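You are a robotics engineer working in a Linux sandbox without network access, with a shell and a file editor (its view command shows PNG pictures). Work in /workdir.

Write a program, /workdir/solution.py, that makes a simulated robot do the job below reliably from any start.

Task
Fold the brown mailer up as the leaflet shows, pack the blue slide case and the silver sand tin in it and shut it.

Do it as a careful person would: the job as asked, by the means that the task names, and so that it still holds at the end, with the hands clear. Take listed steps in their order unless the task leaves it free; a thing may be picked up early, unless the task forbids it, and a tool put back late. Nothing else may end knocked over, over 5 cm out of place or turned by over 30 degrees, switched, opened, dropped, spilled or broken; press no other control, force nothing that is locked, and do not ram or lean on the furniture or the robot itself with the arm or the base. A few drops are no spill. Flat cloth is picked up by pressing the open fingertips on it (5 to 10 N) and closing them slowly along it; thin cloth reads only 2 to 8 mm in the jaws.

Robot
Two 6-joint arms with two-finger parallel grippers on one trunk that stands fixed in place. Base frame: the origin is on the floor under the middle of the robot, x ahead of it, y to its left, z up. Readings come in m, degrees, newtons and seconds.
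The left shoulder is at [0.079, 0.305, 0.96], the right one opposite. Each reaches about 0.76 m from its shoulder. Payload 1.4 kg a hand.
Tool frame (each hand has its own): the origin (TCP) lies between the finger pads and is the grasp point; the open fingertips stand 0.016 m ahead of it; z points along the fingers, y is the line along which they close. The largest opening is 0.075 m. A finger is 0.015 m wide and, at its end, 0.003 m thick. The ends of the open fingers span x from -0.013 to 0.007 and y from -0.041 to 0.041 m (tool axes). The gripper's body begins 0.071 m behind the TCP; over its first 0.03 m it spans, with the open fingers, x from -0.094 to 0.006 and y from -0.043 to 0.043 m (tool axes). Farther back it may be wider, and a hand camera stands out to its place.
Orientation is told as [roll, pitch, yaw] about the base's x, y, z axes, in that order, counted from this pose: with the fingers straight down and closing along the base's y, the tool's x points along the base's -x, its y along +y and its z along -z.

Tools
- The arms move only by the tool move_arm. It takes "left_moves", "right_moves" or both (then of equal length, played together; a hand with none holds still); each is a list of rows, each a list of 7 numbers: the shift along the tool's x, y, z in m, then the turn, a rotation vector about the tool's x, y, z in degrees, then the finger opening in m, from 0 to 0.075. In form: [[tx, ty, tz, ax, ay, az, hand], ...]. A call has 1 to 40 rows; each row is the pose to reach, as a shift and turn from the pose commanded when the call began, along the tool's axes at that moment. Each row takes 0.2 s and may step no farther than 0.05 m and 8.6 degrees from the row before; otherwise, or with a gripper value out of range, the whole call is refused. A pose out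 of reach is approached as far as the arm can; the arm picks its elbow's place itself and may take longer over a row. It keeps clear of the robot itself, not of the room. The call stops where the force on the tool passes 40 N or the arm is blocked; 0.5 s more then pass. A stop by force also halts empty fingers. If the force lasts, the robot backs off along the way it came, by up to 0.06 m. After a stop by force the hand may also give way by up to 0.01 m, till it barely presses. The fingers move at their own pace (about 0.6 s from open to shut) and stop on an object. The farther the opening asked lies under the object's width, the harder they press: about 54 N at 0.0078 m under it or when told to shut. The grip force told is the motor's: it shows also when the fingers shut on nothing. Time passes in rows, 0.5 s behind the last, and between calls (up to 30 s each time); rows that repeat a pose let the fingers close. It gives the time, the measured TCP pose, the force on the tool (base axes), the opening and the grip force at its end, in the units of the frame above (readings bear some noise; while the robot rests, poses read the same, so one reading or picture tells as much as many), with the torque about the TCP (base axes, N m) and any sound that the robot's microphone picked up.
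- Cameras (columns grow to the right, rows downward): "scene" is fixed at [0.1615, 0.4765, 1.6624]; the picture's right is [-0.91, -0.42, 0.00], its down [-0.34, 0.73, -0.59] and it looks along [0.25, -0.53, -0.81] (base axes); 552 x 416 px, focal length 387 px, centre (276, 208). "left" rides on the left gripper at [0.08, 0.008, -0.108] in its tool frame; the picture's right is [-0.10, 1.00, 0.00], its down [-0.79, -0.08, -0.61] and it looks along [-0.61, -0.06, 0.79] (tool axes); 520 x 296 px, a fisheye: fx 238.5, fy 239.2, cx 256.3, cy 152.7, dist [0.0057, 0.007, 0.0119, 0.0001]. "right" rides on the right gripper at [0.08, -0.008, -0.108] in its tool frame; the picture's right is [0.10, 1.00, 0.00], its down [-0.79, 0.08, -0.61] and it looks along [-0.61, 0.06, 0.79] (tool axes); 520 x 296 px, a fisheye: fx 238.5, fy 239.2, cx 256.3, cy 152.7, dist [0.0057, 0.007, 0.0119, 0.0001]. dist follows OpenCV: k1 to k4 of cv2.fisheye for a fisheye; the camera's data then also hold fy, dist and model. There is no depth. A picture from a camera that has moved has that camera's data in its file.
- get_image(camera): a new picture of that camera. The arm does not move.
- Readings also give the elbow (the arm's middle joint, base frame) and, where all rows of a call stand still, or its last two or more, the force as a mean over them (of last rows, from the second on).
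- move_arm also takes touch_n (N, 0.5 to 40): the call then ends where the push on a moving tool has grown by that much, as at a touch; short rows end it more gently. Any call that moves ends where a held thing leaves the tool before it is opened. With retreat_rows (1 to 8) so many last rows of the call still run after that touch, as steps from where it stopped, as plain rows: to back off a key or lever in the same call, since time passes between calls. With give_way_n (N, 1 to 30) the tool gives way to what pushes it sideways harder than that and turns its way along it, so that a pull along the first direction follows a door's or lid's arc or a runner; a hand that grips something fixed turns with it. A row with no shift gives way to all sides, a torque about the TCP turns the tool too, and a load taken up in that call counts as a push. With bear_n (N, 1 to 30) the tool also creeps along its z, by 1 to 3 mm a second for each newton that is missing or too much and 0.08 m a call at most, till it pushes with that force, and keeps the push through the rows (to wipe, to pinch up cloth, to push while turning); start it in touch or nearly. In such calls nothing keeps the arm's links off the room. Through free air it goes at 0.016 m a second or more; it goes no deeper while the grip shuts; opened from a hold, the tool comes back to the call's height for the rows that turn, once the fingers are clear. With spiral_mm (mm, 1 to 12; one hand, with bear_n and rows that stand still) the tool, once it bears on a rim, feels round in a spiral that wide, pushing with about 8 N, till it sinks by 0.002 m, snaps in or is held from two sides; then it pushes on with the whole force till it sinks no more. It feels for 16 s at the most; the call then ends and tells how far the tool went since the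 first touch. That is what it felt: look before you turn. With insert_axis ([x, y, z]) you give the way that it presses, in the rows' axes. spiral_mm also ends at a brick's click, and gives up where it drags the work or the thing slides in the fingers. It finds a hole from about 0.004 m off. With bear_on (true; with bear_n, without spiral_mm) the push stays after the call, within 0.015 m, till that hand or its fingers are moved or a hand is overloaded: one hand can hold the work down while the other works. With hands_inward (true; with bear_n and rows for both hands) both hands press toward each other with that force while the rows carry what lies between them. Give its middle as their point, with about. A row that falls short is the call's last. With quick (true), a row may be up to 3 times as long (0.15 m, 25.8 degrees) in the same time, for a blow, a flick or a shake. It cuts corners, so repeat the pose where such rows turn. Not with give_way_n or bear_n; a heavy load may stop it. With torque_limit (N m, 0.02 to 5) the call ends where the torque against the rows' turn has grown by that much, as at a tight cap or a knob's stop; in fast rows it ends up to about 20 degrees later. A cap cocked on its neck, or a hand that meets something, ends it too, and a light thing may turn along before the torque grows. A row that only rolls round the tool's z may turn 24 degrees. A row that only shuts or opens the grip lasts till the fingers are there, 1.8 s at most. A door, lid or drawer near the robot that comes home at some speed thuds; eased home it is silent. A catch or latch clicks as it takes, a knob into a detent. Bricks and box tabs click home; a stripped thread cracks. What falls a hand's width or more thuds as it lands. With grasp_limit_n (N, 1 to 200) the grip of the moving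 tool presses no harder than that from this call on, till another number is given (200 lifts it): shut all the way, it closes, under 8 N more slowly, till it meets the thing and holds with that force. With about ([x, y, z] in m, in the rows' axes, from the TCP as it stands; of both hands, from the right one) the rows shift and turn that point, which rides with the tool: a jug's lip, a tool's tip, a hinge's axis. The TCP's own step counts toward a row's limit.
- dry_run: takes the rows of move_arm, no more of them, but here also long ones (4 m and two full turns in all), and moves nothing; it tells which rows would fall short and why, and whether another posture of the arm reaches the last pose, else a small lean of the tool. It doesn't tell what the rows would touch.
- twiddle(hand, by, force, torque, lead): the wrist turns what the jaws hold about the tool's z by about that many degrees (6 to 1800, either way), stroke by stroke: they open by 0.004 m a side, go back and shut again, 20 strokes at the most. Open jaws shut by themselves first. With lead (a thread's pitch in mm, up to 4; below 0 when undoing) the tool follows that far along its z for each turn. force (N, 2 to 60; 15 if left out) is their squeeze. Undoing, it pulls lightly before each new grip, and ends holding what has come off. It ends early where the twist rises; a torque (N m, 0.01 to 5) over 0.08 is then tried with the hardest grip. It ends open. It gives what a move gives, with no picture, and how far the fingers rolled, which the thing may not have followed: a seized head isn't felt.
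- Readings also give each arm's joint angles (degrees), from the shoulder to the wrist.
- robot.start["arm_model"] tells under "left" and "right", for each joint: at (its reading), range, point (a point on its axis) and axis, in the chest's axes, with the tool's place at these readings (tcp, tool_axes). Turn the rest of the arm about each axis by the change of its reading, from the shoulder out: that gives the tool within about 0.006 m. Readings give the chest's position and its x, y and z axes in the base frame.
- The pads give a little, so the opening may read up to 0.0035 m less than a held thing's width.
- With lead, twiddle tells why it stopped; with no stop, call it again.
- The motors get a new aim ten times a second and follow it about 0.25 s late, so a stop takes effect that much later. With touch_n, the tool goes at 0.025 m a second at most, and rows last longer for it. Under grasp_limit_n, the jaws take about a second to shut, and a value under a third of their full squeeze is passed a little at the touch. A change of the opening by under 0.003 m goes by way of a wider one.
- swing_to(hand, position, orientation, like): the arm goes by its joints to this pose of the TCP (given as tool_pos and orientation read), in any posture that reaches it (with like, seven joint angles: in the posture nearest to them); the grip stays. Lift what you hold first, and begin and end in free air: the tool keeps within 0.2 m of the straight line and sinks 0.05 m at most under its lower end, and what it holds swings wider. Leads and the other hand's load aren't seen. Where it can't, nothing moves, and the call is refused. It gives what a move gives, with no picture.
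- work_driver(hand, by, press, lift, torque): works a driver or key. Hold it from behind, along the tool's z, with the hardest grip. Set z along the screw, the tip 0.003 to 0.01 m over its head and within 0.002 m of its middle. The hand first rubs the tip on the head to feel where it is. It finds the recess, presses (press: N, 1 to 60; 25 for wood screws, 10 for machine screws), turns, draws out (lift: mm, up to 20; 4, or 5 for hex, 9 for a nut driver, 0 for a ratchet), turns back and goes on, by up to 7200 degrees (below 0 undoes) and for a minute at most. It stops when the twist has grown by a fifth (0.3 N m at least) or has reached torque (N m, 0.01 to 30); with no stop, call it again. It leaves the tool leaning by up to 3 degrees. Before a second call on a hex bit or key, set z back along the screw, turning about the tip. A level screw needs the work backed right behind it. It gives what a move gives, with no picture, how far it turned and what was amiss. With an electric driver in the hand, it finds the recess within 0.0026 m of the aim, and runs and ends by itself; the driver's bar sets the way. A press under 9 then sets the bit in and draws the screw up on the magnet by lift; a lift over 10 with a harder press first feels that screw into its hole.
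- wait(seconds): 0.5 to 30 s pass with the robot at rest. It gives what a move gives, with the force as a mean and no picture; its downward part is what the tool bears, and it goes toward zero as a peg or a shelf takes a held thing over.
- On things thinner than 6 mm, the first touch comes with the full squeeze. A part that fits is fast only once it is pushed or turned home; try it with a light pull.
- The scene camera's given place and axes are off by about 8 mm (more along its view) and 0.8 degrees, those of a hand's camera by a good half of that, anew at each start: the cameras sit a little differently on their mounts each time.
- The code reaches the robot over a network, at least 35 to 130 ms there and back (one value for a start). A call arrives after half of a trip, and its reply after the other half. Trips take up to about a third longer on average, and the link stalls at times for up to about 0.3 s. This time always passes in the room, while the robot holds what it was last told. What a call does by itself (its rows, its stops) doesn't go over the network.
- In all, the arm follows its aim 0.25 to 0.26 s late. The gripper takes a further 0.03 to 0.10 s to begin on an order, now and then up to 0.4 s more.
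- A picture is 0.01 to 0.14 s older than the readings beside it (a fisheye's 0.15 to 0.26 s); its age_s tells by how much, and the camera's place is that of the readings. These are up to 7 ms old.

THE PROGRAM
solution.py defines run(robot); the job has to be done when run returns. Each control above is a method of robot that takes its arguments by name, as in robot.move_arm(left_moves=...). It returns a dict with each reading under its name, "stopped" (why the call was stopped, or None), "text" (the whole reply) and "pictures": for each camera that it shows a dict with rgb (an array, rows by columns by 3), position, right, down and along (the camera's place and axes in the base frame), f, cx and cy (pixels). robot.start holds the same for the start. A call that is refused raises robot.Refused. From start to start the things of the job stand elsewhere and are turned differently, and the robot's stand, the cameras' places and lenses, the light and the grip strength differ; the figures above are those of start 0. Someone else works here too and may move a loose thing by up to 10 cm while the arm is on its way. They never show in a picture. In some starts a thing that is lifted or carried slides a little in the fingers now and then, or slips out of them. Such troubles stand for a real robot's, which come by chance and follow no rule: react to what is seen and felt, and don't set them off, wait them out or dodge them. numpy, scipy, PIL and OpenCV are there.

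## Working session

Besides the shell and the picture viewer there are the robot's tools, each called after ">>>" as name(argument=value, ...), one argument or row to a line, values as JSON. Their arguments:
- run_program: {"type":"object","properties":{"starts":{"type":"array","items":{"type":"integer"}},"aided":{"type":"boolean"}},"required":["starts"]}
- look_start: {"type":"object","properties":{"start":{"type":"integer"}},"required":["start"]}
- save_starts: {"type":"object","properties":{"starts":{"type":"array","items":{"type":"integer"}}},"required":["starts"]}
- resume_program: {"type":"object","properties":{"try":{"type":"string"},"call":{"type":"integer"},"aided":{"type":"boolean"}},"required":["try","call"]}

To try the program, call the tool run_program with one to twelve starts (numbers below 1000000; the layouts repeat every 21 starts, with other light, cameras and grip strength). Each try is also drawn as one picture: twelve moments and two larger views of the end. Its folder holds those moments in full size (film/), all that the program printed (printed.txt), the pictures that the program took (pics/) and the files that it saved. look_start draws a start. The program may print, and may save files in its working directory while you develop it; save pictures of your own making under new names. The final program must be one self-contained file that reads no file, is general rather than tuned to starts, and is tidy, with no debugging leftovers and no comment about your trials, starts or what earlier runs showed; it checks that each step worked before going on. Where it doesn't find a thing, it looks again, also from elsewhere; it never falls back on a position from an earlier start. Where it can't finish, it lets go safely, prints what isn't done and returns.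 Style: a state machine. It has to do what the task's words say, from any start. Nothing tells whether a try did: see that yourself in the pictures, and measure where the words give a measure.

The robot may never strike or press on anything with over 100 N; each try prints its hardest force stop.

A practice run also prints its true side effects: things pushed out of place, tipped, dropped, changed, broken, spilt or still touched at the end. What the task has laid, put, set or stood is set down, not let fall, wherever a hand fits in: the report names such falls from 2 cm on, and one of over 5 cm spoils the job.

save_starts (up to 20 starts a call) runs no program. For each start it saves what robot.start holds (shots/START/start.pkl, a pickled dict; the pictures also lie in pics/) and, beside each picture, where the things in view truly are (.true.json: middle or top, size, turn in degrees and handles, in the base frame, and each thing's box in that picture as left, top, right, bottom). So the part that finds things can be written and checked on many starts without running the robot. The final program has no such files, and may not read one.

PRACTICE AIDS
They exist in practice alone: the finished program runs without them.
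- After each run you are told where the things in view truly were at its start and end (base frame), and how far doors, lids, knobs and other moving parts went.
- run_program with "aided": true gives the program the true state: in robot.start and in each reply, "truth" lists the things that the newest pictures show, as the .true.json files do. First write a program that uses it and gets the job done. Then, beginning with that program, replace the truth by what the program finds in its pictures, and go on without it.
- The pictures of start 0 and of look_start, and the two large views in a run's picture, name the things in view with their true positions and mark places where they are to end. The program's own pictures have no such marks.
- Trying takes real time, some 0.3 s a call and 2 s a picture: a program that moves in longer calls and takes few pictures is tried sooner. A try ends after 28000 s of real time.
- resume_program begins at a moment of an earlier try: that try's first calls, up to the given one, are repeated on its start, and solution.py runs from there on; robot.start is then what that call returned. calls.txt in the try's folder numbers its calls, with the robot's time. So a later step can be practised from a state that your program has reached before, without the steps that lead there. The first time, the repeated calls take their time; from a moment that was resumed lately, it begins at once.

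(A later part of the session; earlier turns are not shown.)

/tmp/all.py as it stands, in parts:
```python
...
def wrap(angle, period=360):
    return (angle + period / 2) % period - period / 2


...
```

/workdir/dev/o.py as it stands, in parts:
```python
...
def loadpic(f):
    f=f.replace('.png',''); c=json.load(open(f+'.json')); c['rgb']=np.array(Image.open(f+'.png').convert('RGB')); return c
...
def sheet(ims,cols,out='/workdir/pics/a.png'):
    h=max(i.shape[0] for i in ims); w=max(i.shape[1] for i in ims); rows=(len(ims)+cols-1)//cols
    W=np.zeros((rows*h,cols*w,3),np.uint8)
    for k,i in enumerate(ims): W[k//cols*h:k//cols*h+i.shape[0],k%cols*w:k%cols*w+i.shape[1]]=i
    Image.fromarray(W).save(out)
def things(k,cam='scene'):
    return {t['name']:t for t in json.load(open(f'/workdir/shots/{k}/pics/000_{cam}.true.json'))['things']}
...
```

```bash
cd /workdir
cat src/c_vis.py
```

```text
# ---------------------------------------------------------------- pictures
class View:
    """A picture with its camera. `brown` is about 0 on the table and 0.14 on card; `dark` marks the robot's hands."""

    def __init__(self, picture, tone=None, mailer=None):
        self.rgb = np.asarray(picture['rgb'])[..., :3]
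        u, _, vt = np.linalg.svd(np.array([picture['right'], picture['down'], picture['along']], float).T)
        self.R = u @ vt
        self.p = np.array(picture['position'], float) * 1000
        self.f = np.array([picture['f'], picture.get('fy', picture['f'])], float)
        self.c = np.array([picture['cx'], picture['cy']], float)
        self.k = np.array(picture['dist'], float) if picture.get('model') == 'fisheye' else None
        self.pivot, self.hand, self.joints = self.p, None, None
        rgb = cv2.GaussianBlur(self.rgb.astype(np.float32), (0, 0), 0.7)
        total = rgb.sum(2)
        self.light = np.log(total + 30)
        self.brown = (rgb[..., 0] - rgb[..., 2]) / (total + 30)
        dim = total < 0.5 * np.percentile(total, 75)
        self.tone = self.table_tone(dim, mailer) if tone is None else tone
        self.brown -= self.tone
        dark = dim & (np.abs(self.brown) < 0.07)
        self.dark = cv2.morphologyEx(dark.astype(np.uint8), cv2.MORPH_OPEN, np.ones((4, 4), np.uint8))

    def table_tone(self, dim, mailer):
        P = np.mgrid[360:640:8, -560:560:8, TABLE:TABLE + 1].reshape(3, -1).T
        if mailer is not None:
            P = P[first_hit(*mailer.panels(), self.p, P - self.p)[1] < 0]
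        uv = self.project(P)
        column, row = uv[self.inside(uv)].astype(int).T
        values = self.brown[row, column][~dim[row, column]]
        if len(values) < 100:
            raise Trouble('a camera does not see the table')
        return float(np.median(values[np.abs(values - np.percentile(values, 20)) < 0.04]))

    def lens(self, X):
        if self.k is None:
            return self.c + self.f * X[..., :2] / np.maximum(X[..., 2:], 1.0)
        r = np.hypot(X[..., 0], X[..., 1]) + 1e-9
        t = np.arctan2(r, X[..., 2])
        return self.c + self.f * X[..., :2] * (t * np.polyval([*self.k[::-1], 1], t * t) / r)[..., None]

    def project(self, P):
        return self.lens((P - self.p) @ self.R)

    def rays(self, uv):
        xy = (np.asarray(uv, float) - self.c) / self.f
        r = np.hypot(xy[..., 0], xy[..., 1]) + 1e-9
        t = np.arctan(r) if self.k is None else r
        for _ in range(0 if self.k is None else 6):
            t = r / np.polyval([*self.k[::-1], 1], t * t)
        return np.concatenate([xy * (np.sin(t) / r)[..., None], np.cos(t)[..., None]], -1) @ self.R.T

    def on_plane(self, uv, z):
        d = self.rays(uv)
        return self.p + d * ((z - self.p[2]) / np.minimum(d[..., 2], -1e-3))[..., None]

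    def inside(self, uv, margin=0):
        h, w = self.brown.shape
        return (uv[..., 0] >= margin) & (uv[..., 1] >= margin) & (uv[..., 0] <= w - 1 - margin) & (uv[..., 1] <= h - 1 - margin)

    def sample(self, image, uv, border=0.0):
        flat = uv.reshape(-1, 2)
        return ndimage.map_coordinates(image, [flat[:, 1], flat[:, 0]], order=1, cval=border, output=np.float32).reshape(uv.shape[:-1])

    def moved(self, error):
        """The same picture with its camera shifted by error[:3] (mm) and turned by error[3:] (degrees) about the pivot."""
        other = copy.copy(self)
        turn = turn_by(error[3:])
        other.R = turn @ self.R
        other.pivot = self.pivot + error[:3]
        other.p = other.pivot + turn @ (self.p - self.pivot)
        return other


def panel_stencils():
    """Each panel as a raster of half millimetres, for ray tests."""
    stencils = {}
    for name, (_, _, _, outline) in PANELS.items():
        corner = outline.min(0) - 1
        size = np.ceil((outline.max(0) + 1 - corner) * 2).astype(int) + 1
        raster = np.zeros(size[::-1], np.uint8)
        cv2.fillPoly(raster, [np.round((outline - corner) * 2).astype(np.int32)], 1)
        for slot in SLOTS if name == 'base' else ():
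            cv2.fillPoly(raster, [np.round((slot - corner) * 2).astype(np.int32)], 0)
        stencils[name] = (corner, raster > 0)
    return stencils


SLOTS = [np.array(flip([(79.2, 17), (84.2, 17), (84.2, 40), (79.2, 40)], sx, sy)) for sx in (1, -1) for sy in (1, -1)]
STENCILS = panel_stencils()
NAMES = list(PANELS)


def covers(name, xy):
    corner, raster = STENCILS[name]
    ij = np.clip(np.round((xy - corner) * 2), 0, np.array(raster.shape[::-1]) - 1).astype(int)
    return raster[ij[..., 1], ij[..., 0]]


def edge_points(spacing=6.0):
    """Points along every panel's outline: panel, place, outward direction, and the panel across the crease or -1."""
    rows = []
    for i, (name, (parent, _, _, outline)) in enumerate(PANELS.items()):
        joined = [j for j, n in enumerate(NAMES) if n == parent or PANELS[n][0] == name]
        for loop in [outline] + (SLOTS if name == 'base' else []):
            for a, b in zip(loop, np.roll(loop, -1, 0)):
                length = np.linalg.norm(b - a)
                count = int(length / spacing + 0.3)
                for k in range(count):
                    p = a + (b - a) * (k + 0.5) / count
                    out = np.array([b[1] - a[1], a[0] - b[0]]) / length
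                    out *= -1 if covers(name, p + 1.2 * out) else 1
                    across = [j for j in joined if covers(NAMES[j], p + 0.8 * out)]
                    if not across or across[0] < i:
                        rows.append([i, *p, CARD / 2, *out, 0, across[0] if across else -1])
    rows = np.array(rows)
    return rows[:, 0].astype(int), rows[:, 1:4], rows[:, 4:7], rows[:, 7].astype(int)


EDGE_PANEL, EDGE_AT, EDGE_OUT, EDGE_ACROSS = edge_points()


def lineage(name):
    return [] if name == 'base' else [name] + lineage(PANELS[name][0])


CARRIES = np.array([[crease in lineage(name) for name in NAMES] for crease in CREASES])


class Mailer:
    """Where the mailer lies (mm, degrees; base frame) and how far each crease is bent."""

    def __init__(self, x, y, yaw, angles=None):
        self.x, self.y, self.yaw = x, y, yaw
        self.angles = {name: 0.0 for name in CREASES} | (angles or {})

    @property
    def origin(self):
        return np.array([self.x, self.y, TABLE])

    @property
    def axes(self):
        return rotv(UP, self.yaw)

    def panels(self):
        poses = fold(self.angles)
        return (self.axes @ np.array([poses[n][0] for n in NAMES]),
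                np.array([poses[n][1] for n in NAMES]) @ self.axes.T + self.origin)


def first_hit(Rs, ts, eye, directions):
    """Distance along each ray to the nearest panel, and that panel (-1 for none)."""
    depth, which = np.full(len(directions), np.inf), np.full(len(directions), -1)
    for i, name in enumerate(NAMES):
        start, d = (eye - ts[i]) @ Rs[i], directions @ Rs[i]
        t = (CARD / 2 - start[2]) / np.where(np.abs(d[:, 2]) < 1e-6, 1e-6, d[:, 2])
        hit = (t > 0) & (t < depth) & covers(name, start[:2] + t[:, None] * d[:, :2])
        depth[hit], which[hit] = t[hit], i
    return depth, which


def visible_edges(view, mailer):
    """The edge points that the view should show: index, place, pixel, normal in the picture, and whether they stand against the background."""
    Rs, ts = mailer.panels()
    R = Rs[EDGE_PANEL]
    P = np.einsum('nij,nj->ni', R, EDGE_AT) + ts[EDGE_PANEL]
    out, face = np.einsum('nij,nj->ni', R, EDGE_OUT), R[:, :, 2]
    distance = np.linalg.norm(P - view.p, axis=1)
    sight = (P - view.p) / distance[:, None]
    along = np.cross(out, face)
    across = np.cross(along, sight)
    sine = np.linalg.norm(across, axis=1)
    across *= (np.where((across * out).sum(1) < 0, -1, 1) / np.maximum(sine, 1e-6))[:, None]
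    crease = EDGE_ACROSS >= 0
    rim = P + across * (CARD / 2 * np.where(crease, 1.0, np.abs((across * face).sum(1))))[:, None]
    keep = np.flatnonzero(view.inside(view.project(P), 3) & (sine > 0.3) & (sight @ view.R[:, 2] > 0.3))
    if not len(keep):
        return keep, np.zeros((0, 3)), np.zeros((0, 2)), np.zeros((0, 2)), np.zeros(0, bool)
    P, rim, across, along, distance, sight, crease = (a[keep] for a in (P, rim, across, along, distance, sight, crease))
    gap = np.maximum(3.5, 3.0 * distance / view.f[0])[:, None]
    beyond = P + across * gap - view.p
    free = first_hit(Rs, ts, view.p, sight)[0] > distance - 4
    behind, panel = first_hit(Rs, ts, view.p, beyond / np.linalg.norm(beyond, axis=1)[:, None])
    outline = panel < 0
    bent = np.abs((Rs[panel][:, :, 2] * face[keep]).sum(1)) < 0.85
    good = free & (outline | ((behind > distance - 8) & (bent | (behind > distance + 8))))
    P = np.where(outline[:, None], rim, P)
    uv = view.project(P)
    tangent = view.project(P + along) - uv
    normal = tangent[:, ::-1] * [1, -1] / np.linalg.norm(tangent, axis=1)[:, None]
    normal *= np.sign(((view.project(P + across) - uv) * normal).sum(1))[:, None]
    return keep[good], P[good], uv[good], normal[good], outline[good]


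def find_edges(view, uv, normal, outline, reach):
    """For each point: how far along its normal (pixels) the picture shows the edge, and how plainly (0 to 1)."""
    steps = np.arange(-reach - 2, reach + 3)
    tangent = normal[:, ::-1] * [1, -1]
    at = uv[:, None, None] + steps[None, :, None, None] * normal[:, None, None] + np.array([-1.5, 0, 1.5])[None, None, :, None] * tangent[:, None, None]
    brown, light = view.sample(view.brown, at).mean(2), view.sample(view.light, at).mean(2)
    hidden = ndimage.maximum_filter1d(view.sample(view.dark, at[:, :, 1], 1.0), 7, axis=1)[:, 2:-2] > 0.3
    fall = (brown[:, 1:-3] - brown[:, 3:-1]) / 0.09
    step = np.abs(light[:, 1:-3] - light[:, 3:-1]) / 0.2
    line = (np.minimum(light[:, :-4], light[:, 4:]) - light[:, 2:-2]) / 0.1
    inner = np.maximum(step, line) * (np.minimum(brown[:, :-4], brown[:, 4:]) > 0.09)
    response = np.where(outline[:, None], fall * (brown[:, :-4] > 0.09), inner) * ~hidden
    peak = np.zeros(response.shape, bool)
    peak[:, 1:-1] = (response[:, 1:-1] >= response[:, :-2]) & (response[:, 1:-1] > response[:, 2:])
    rating = np.tanh(1.5 * response) * peak * np.exp(-0.7 * (steps[2:-2] / reach) ** 2)
    best = np.clip(rating.argmax(1), 1, 2 * reach - 1)
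    rows = np.arange(len(uv))
    a, b, c = (response[rows, best + k] for k in (-1, 0, 1))
    offset = best - reach + np.clip(0.5 * (a - c) / np.minimum(a - 2 * b + c, -1e-6), -0.5, 0.5)
    return offset, np.clip((b - 0.2) / 0.4, 0, 1) * peak[rows, best], hidden[:, reach]


def finger_outline():
    """Points on the open fingers' silhouettes as the hand's own camera sees them (tool frame): place, direction, outward."""
    up = np.arange(4.5, 46, 3.0)
    thick = np.interp(up, [4.5, 25.5, 28.5, 31.5, 43.5], [2.8, 6.5, 7.1, 8.2, 13.2])
    slant = np.interp(up, [4.5, 10.5, 16.5, 22.5, 43.5], [-7.4, -13.0, -17.7, -21.7, -34.9])
    lines = [(np.c_[x + 0 * up, s * (37.5 + y + 0 * up), 16 - up], [0, s * out, 0])
             for s in (1, -1) for x, y, out in ((7.0, thick, 1.0), (slant, 0.0, -1.0))]
    return (np.vstack([p for p, _ in lines]), np.vstack([np.gradient(p, axis=0) for p, _ in lines]),
            np.vstack([np.tile(n, (len(up), 1)) for _, n in lines]))


def mount_error(view, tcp, axes):
    """How far a hand's camera sits off its given place (mm, tool axes), from its open fingers; None if they aren't plain."""
    places, directions, outward = finger_outline()
    grey = cv2.GaussianBlur(view.rgb.astype(np.float32).sum(2), (0, 0), 0.6)
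    error = np.zeros(3)
    for reach in (18, 10, 5, 3):
        def pixel(step):
            return view.project(tcp + (places + step - error) @ axes.T)
        uv = pixel(0)
        tangent = pixel(0.1 * directions) - uv
        normal = tangent[:, ::-1] * [1, -1] / np.linalg.norm(tangent, axis=1)[:, None]
        normal *= np.sign(((pixel(outward) - uv) * normal).sum(1))[:, None]
        profile = view.sample(grey, uv[:, None] + np.arange(-reach - 1, reach + 2)[None, :, None] * normal[:, None])
        rise = (profile[:, 2:] - profile[:, :-2]) * (profile[:, :-2] < 330)
        best = np.clip(rise.argmax(1), 1, 2 * reach - 1)
        a, b, c = (rise[np.arange(len(uv)), best + k] for k in (-1, 0, 1))
        offset = best - reach + np.clip(0.5 * (a - c) / np.minimum(a - 2 * b + c, -1e-6), -0.5, 0.5)
        J = np.stack([((pixel(-0.1 * e) - uv) * normal).sum(1) * 10 for e in np.eye(3)], 1)
        move = np.zeros(3)
        for spread in (reach, reach / 2, max(reach / 4, 0.7)):
            w = np.clip((b - 20) / 50, 0, 1) / (1 + ((offset - J @ move) / spread) ** 2) ** 2
            move = np.linalg.solve((J.T * w) @ J + np.eye(3) / 25, J.T @ (w * offset) - error / 25)
        error += move
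    return error if (w > 0.3).mean() > 0.6 else None


MAP_STEP = 4.0
MAP = np.mgrid[-200:1000:MAP_STEP, -800:800:MAP_STEP, TABLE:TABLE + 1].transpose(1, 2, 3, 0)[:, :, 0]


def search_mailer(view, mailer, turns):
    """The place on the whole table where the mailer's silhouette, turned by one of `turns`, matches best, and the match (to 1)."""
    uv = view.project(MAP)
    seen = view.sample(1.0 - view.dark, uv) * ((MAP - view.p) @ view.R[:, 2] > 50)
    card = (np.clip((view.sample(view.brown, uv) - 0.085) / 0.025, -1, 1) * seen).astype(np.float32)
    half, best = 80, (-1.0, mailer)
    card = cv2.copyMakeBorder(card, *[half] * 4, cv2.BORDER_CONSTANT, value=0)
    for turn in turns:
        trial = Mailer(mailer.x, mailer.y, mailer.yaw + turn, mailer.angles)
        shape = np.zeros((2 * half + 1, 2 * half + 1), np.uint8)
        for (_, _, _, outline), R, t in zip(PANELS.values(), *trial.panels()):
            sight = outline @ R[:, :2].T + t - view.p
            shadow = view.p + sight * (TABLE - view.p[2]) / np.minimum(sight[:, 2:], -20) - trial.origin
            cv2.fillPoly(shape, [np.round(shadow[:, 1::-1] / MAP_STEP + half).astype(np.int32)], 1)
        pattern = 2.0 * shape - cv2.dilate(shape, np.ones((13, 13), np.uint8))
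        scores = cv2.matchTemplate(card, (pattern / np.abs(pattern).sum()).astype(np.float32), cv2.TM_CCORR)
        i, j = np.unravel_index(scores.argmax(), scores.shape)
        if scores[i, j] > best[0]:
            best = (float(scores[i, j]), Mailer(*MAP[i, j, :2], trial.yaw, mailer.angles))
    return best[1], best[0]
```

```bash
cd /workdir; python3 - <<'E'
exec(open('/workdir/dev/o.py').read())
for k in range(20):
    T={}
    for c in ('scene','left','right'): T.update(things(k,c))
    m=T['brown mailer']; c=T.get('blue slide case'); t=T.get('silver sand tin')
    f=lambda t: None if t is None else (int(t['centre'][0]*1000),int(t['centre'][1]*1000),int(t['yaw']))
    print(k,f(m),'lid->',int(wrap(m['yaw']+90)),'case',f(c),'tin',f(t),[n for n in T if 'mailer' not in n and n not in('blue slide case','silver sand tin')], 'blue slide case' in things(k), 'silver sand tin' in things(k))
print(T['blue slide case'],T['silver sand tin'])
ims=[cv2.resize(loadpic(f'shots/{k}/pics/000_scene')['rgb'],None,fx=.72,fy=.72,interpolation=cv2.INTER_AREA) for k in range(20)]
sheet(ims,5)
E
```

```text
0 (432, -198, -131) lid-> -41 case (522, 141, 14) tin (467, -516, -34) [] True True
1 (365, 31, 136) lid-> -134 case (492, 424, 76) tin (287, -224, -34) [] True True
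2 (392, -35, -120) lid-> -30 case (324, 267, 93) tin (563, -414, -33) [] True True
3 (310, -110, -145) lid-> -55 case (287, 149, 76) tin (270, -341, -35) [] True True
4 (443, -36, -56) lid-> 34 case (455, 247, -36) tin (408, -438, 136) [] True True
5 (413, -179, -22) lid-> 68 case (596, 204, -36) tin (311, -363, -120) [] True True
6 (461, 53, 172) lid-> -98 case (496, 336, 46) tin (424, -367, -23) [] True True
7 (545, 44, 104) lid-> -166 case (374, 221, -115) tin (523, -263, 55) [] True True
8 (459, 57, -83) lid-> 7 case (689, 284, 109) tin (735, -81, 153) [] True True
9 (444, -44, 66) lid-> 156 case (322, 365, -61) tin (454, -308, -150) [] True True
10 (354, -154, -75) lid-> 15 case (545, 114, -104) tin (569, -321, -105) [] True True
11 (429, -20, 38) lid-> 128 case (523, 198, 64) tin (467, -368, -49) [] True True
12 (379, 81, 147) lid-> -123 case (349, 341, -100) tin (364, -244, -71) [] True True
13 (376, -113, -78) lid-> 12 case (445, 155, -163) tin (474, -366, 21) [] True True
14 (417, -4, -84) lid-> 6 case (497, 274, 174) tin (624, -222, -44) [] True True
15 (476, -42, -110) lid-> -20 case (642, 194, -19) tin (537, -364, -145) [] True True
16 (475, 58, 19) lid-> 109 case (450, 419, -145) tin (429, -179, -52) [] True True
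17 (326, -114, -89) lid-> 1 case (473, 83, -24) tin (276, -430, 175) [] True True
18 (365, -127, -127) lid-> -37 case (459, 169, -173) tin (380, -357, -48) [] True True
19 (312, 47, -58) lid-> 32 case (512, 353, 113) tin (430, -261, 84) [] True True
{'name': 'blue slide case', 'centre': [0.512, 0.353, 0.749], 'size': [0.081, 0.037, 0.019], 'yaw': 113.0, 'tilt': 0, 'foot_top_z': [0.74, 0.759], 'box': [423, 170, 458, 195]} {'name': 'silver sand tin', 'centre': [0.43, -0.261, 0.749], 'size': [0.054, 0.054, 0.018], 'yaw': 84.0, 'tilt': 0, 'foot_top_z': [0.74, 0.758], 'box': [126, 98, 160, 133]}
```

View /workdir/pics/a.png

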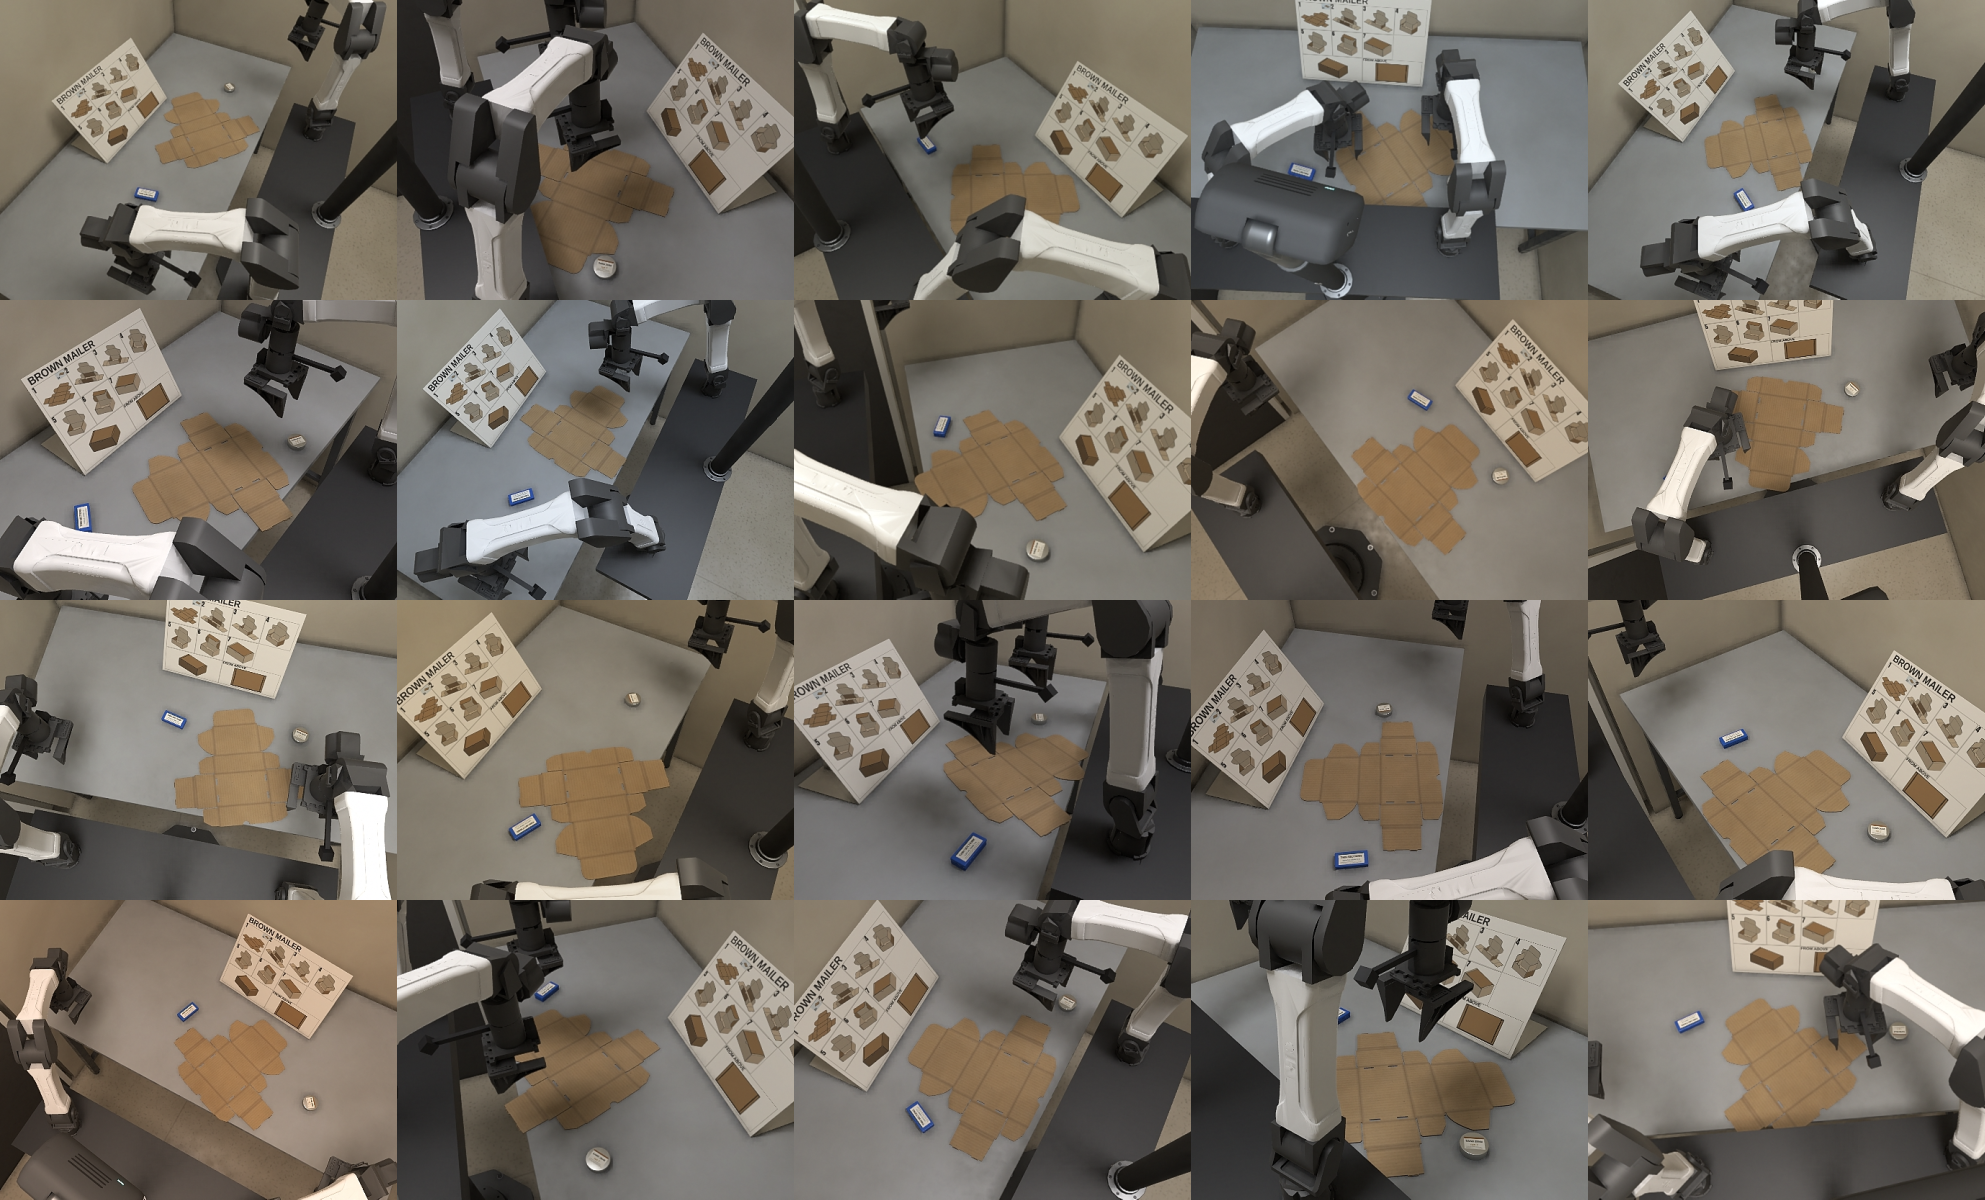

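```bash
cd /workdir; wc -l src/*.py dev/*.py; cat mk; cat src/a_head.py src/b_model.py
```

```text
   111 src/a_head.py
    58 src/b_model.py
   279 src/c_vis.py
   143 src/d_belief.py
   210 src/e_rig.py
    44 src/f_job.py
   132 src/g_walls.py
   149 src/h_ears.py
   118 src/i_lid.py
    15 dev/aid.py
    26 dev/cam.py
    65 dev/clear.py
    10 dev/e1.py
    27 dev/e2.py
    30 dev/e3.py
    48 dev/e4.py
    21 dev/e5.py
    12 dev/e6.py
    30 dev/e7.py
    19 dev/e8.py
    67 dev/harness.py
    87 dev/job0.py
    50 dev/kin.py
    73 dev/lib0.py
    56 dev/model.py
    91 dev/o.py
    23 dev/off.py
    17 dev/sheet.py
    30 dev/t_err.py
    51 dev/t_finger.py
   290 dev/vis.py
    23 dev/voff.py
    12 dev/x1.py
  2417 total
#!/usr/bin/env python3
"""mk 'step step ...' [checkpoint-file] [extra.py]"""
import sys, glob, base64, zlib, pickle
src = ''.join(open(f).read() for f in sorted(glob.glob('/workdir/src/[a-y]_*.py')))
src += open('/workdir/dev/harness.py').read()
ck = ''
for a in sys.argv[2:]:
    if a.endswith('.py'): src += open(a).read()
    else:
        run, name = a.split('/'); f = glob.glob('/workdir/runs/%s*/ck_%s.pkl' % (run, name))[0]
        ck = base64.b64encode(zlib.compress(open(f, 'rb').read())).decode(); print(f, 'call', pickle.load(open(f, 'rb'))[2])
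steps = ', '.join(s[1:] if s[0] == '@' else repr(s) for s in sys.argv[1].split())
open('/workdir/solution.py', 'w').write(src + '\nCHECKPOINT = %r\ndef run(robot):\n    dev_run(robot, [%s])\n' % (ck, steps))
compile(open('/workdir/solution.py').read(), 's', 'exec')
"""Fold the brown mailer, pack the slide case and the sand tin in it and shut it.

Lengths are in mm, angles in degrees and forces in N; only the calls to the robot use metres.
"""
import copy
import itertools
import re

import cv2
import numpy as np
from scipy import ndimage
from scipy.spatial.distance import cdist
from scipy.spatial.transform import Rotation as Rot

TABLE = 740.0
UP = np.array([0.0, 0.0, 1.0])
HANDS = ('left', 'right')
SIDE = {'left': 1, 'right': -1}
OTHER = {'left': 'right', 'right': 'left'}


class Trouble(Exception):
    """A step that can't be carried out as things stand."""


# ---------------------------------------------------------------- geometry
def turn_by(vector):
    return Rot.from_rotvec(np.radians(vector)).as_matrix()


def turn_of(R):
    return np.degrees(Rot.from_matrix(R).as_rotvec())


def rotv(axis, angle):
    return turn_by(np.asarray(axis, float) * angle / np.linalg.norm(axis))


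def unit(azimuth):
    return np.array([np.cos(np.radians(azimuth)), np.sin(np.radians(azimuth)), 0.0])


def wrap(angle, period=360):
    return (angle + period / 2) % period - period / 2


def aim(azimuth, tilt, roll):
    """Tool axes: fingers tilted from straight down toward an azimuth; roll 0 has the camera above, 90 to the left."""
    return rotv(UP, azimuth) @ rotv([0, 1, 0], -tilt) @ rotv(UP, roll) @ np.diag([1.0, -1.0, -1.0])


# ---------------------------------------------------------------- the arms
RANGES = np.array([[-148, 173], [-88, 118], [2, 175], [-88, 88], [2, 178], [-118, 118]], float)
STIFFNESS = np.array([180.0, 220.0, 180.0, 11.0, 10.5, 11.0]) * 1000    # N mm per radian
MIRROR = {'right': np.eye(3), 'left': np.diag([1.0, -1.0, 1.0])}
SHOULDER = np.array([60.0, -300.0, 960.0])
WRIST = np.array([-44.0, 0.0, -166.3])
UPPER_ARM, FOREARM, WRIST_LINK, ELBOW_KINK = 264.0, 252.2, 74.0, 13.75
TIP = np.array([1.0, 0.0, 16.0])
OPEN = 75.0


def inverse(hand, p, R):
    """Joint angles for a pose of the TCP, and how far they stay from their limits (below 0: out of reach)."""
    M = MIRROR[hand]
    p, R = M @ p, M @ R @ M
    w = p + R @ WRIST - SHOULDER
    swing = np.degrees(np.arctan2(w[1], w[0]))
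    ahead, z = unit(swing), R[:, 2]
    pitch = np.arctan2(z @ ahead, z[2]) % (2 * np.pi)
    r, h = w @ ahead - 20 - WRIST_LINK * np.sin(pitch), w[2] - WRIST_LINK * np.cos(pitch)
    bend = np.arccos(np.clip((r * r + h * h - UPPER_ARM ** 2 - FOREARM ** 2) / (2 * UPPER_ARM * FOREARM), -1, 1))
    lift = np.arctan2(r, h) - np.arctan2(FOREARM * np.sin(bend), UPPER_ARM + FOREARM * np.cos(bend))
    elbow = bend + np.radians(ELBOW_KINK)
    x0 = np.cos(pitch) * ahead - np.sin(pitch) * UP
    q = np.r_[swing, np.degrees([lift, elbow, pitch - lift - elbow, np.arccos(np.clip(z @ unit(swing + 90), -1, 1)),
                                 np.arctan2(np.cross(x0, R[:, 0]) @ z, x0 @ R[:, 0])])]
    return q, min((q - RANGES[:, 0]).min(), (RANGES[:, 1] - q).min(), UPPER_ARM + FOREARM - np.hypot(r, h))


def skeleton(q):
    """The right arm's shoulder, elbow, cuff and wrist, and the axis of the wrist's side joint."""
    def direction(angle):
        return np.sin(np.radians(angle)) * unit(q[0]) + np.cos(np.radians(angle)) * UP

    shoulder = SHOULDER + 20 * unit(q[0])
    elbow = shoulder + UPPER_ARM * direction(q[1])
    cuff = elbow + FOREARM * direction(q[1] + q[2] - ELBOW_KINK)
    return shoulder, elbow, cuff, cuff + WRIST_LINK * direction(q[1:4].sum()), direction(q[1:4].sum() + 90)


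def forward(hand, q):
    """The TCP's place, the tool's axes, and the Jacobian (mm and radians per radian)."""
    shoulder, elbow, cuff, wrist, x0 = skeleton(q)
    across = unit(q[0] + 90)
    z = rotv(x0, q[4] - 90) @ (wrist - cuff) / WRIST_LINK
    x = rotv(z, q[5]) @ x0
    R = np.column_stack([x, np.cross(z, x), z])
    p = wrist - R @ WRIST
    axes = np.array([UP, across, across, across, x0, z])
    sweep = np.cross(axes, p - np.array([SHOULDER, shoulder, elbow, cuff, wrist, wrist]))
    M = MIRROR[hand]
    return M @ p, M @ R @ M, np.vstack([M @ sweep.T, np.linalg.det(M) * M @ axes.T])


def leverage(hand, q, at):
    """Joint torques (N mm) for each newton that the tool's point `at` exerts."""
    _, R, J = forward(hand, q)
    return J[:3].T + np.cross(J[3:].T, R @ at)


# ---------------------------------------------------------------- the mailer
# Box frame, mm: origin under the middle of the base, x along its long side, y toward the lid, z up.
CARD = 3.0


def flip(points, sx=1, sy=1):
    return [(sx * x, sy * y) for x, y in points]


def symmetric(half):
    return half + flip(half, -1)[::-1]


def make_panels():
    """name -> (parent, point on the crease, direction away from the crease, outline), all as laid flat."""
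    notch = [(10.5 * np.sin(a), -117.3 + 10.5 * np.cos(a)) for a in np.radians([22, 56, 90])]
    corner = [(51.5 + 22 * np.cos(a), 257.5 + 22 * np.sin(a)) for a in np.radians([0, 30, 60, 90])]
    ear = [(85, 57.5), (131, 57.5), (135.5, 62), (135.5, 99.5), (110, 114), (85, 115)]
    wing = [(77, 119.5), (84, 120), (95, 124), (105, 130.5), (120, 148), (131.5, 163), (131.5, 195), (79, 215), (77, 215)]
    inner = [(158, 52), (219.5, 48.5), (219.5, 38), (222.5, 37), (222.5, 20), (219.5, 19)]
    panels = {
        'base': (None, (0, 0), (0, 0), symmetric([(88.3, -54.1), (88.3, 54.1)])),
        'front': ('base', (0, -54.1), (0, -1), symmetric(notch + [(85, -117.3), (85, -54.1)])),
        'back': ('base', (0, 54.1), (0, 1), symmetric([(85, 54.1), (85, 117)])),
        'lid': ('back', (0, 117), (0, 1), symmetric([(77, 117), (77, 215), (78.5, 215.5), (78.5, 221.7)])),
        'tuck': ('lid', (0, 221.7), (0, 1), symmetric([(73.5, 221.7)] + corner)),
    }
    for s, k in ((1, '+'), (-1, '-')):
        panels['wing' + k] = ('lid', (77 * s, 0), (s, 0), flip(wing, s))
        panels['front_ear' + k] = ('front', (85 * s, 0), (s, 0), flip(ear, s, -1))
        panels['back_ear' + k] = ('back', (85 * s, 0), (s, 0), flip(ear, s))
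        panels['outer' + k] = ('base', (88.3 * s, 0), (s, 0), flip([(88.3, -55.5), (151.4, -55.5), (151.4, 55.5), (88.3, 55.5)], s))
        panels['top' + k] = ('outer' + k, (151.4 * s, 0), (s, 0), flip([(151.4, -52), (158, -52), (158, 52), (151.4, 52)], s))
        panels['inner' + k] = ('top' + k, (158 * s, 0), (s, 0), flip(inner + flip(inner, 1, -1)[::-1], s))
    return {n: (parent, np.array([*at, CARD / 2]), np.array([*out, 0.0]), np.array(outline, float))
            for n, (parent, at, out, outline) in panels.items()}


PANELS = make_panels()
CREASES = [n for n in PANELS if n != 'base']


def fold(angles):
    """name -> (R, t) that takes a panel's flat coordinates to the box frame."""
    poses = {'base': (np.eye(3), np.zeros(3))}
    for name in CREASES:
        parent, at, out, _ = PANELS[name]
        R = rotv([out[1], -out[0], 0], angles.get(name, 0.0))
        Rp, tp = poses[parent]
        poses[name] = (Rp @ R, Rp @ (at - R @ at) + tp)
    return poses


def on_panel(angles, name, x, y, z=CARD / 2):
    R, t = fold(angles)[name]
    return R @ [x, y, z] + t
```

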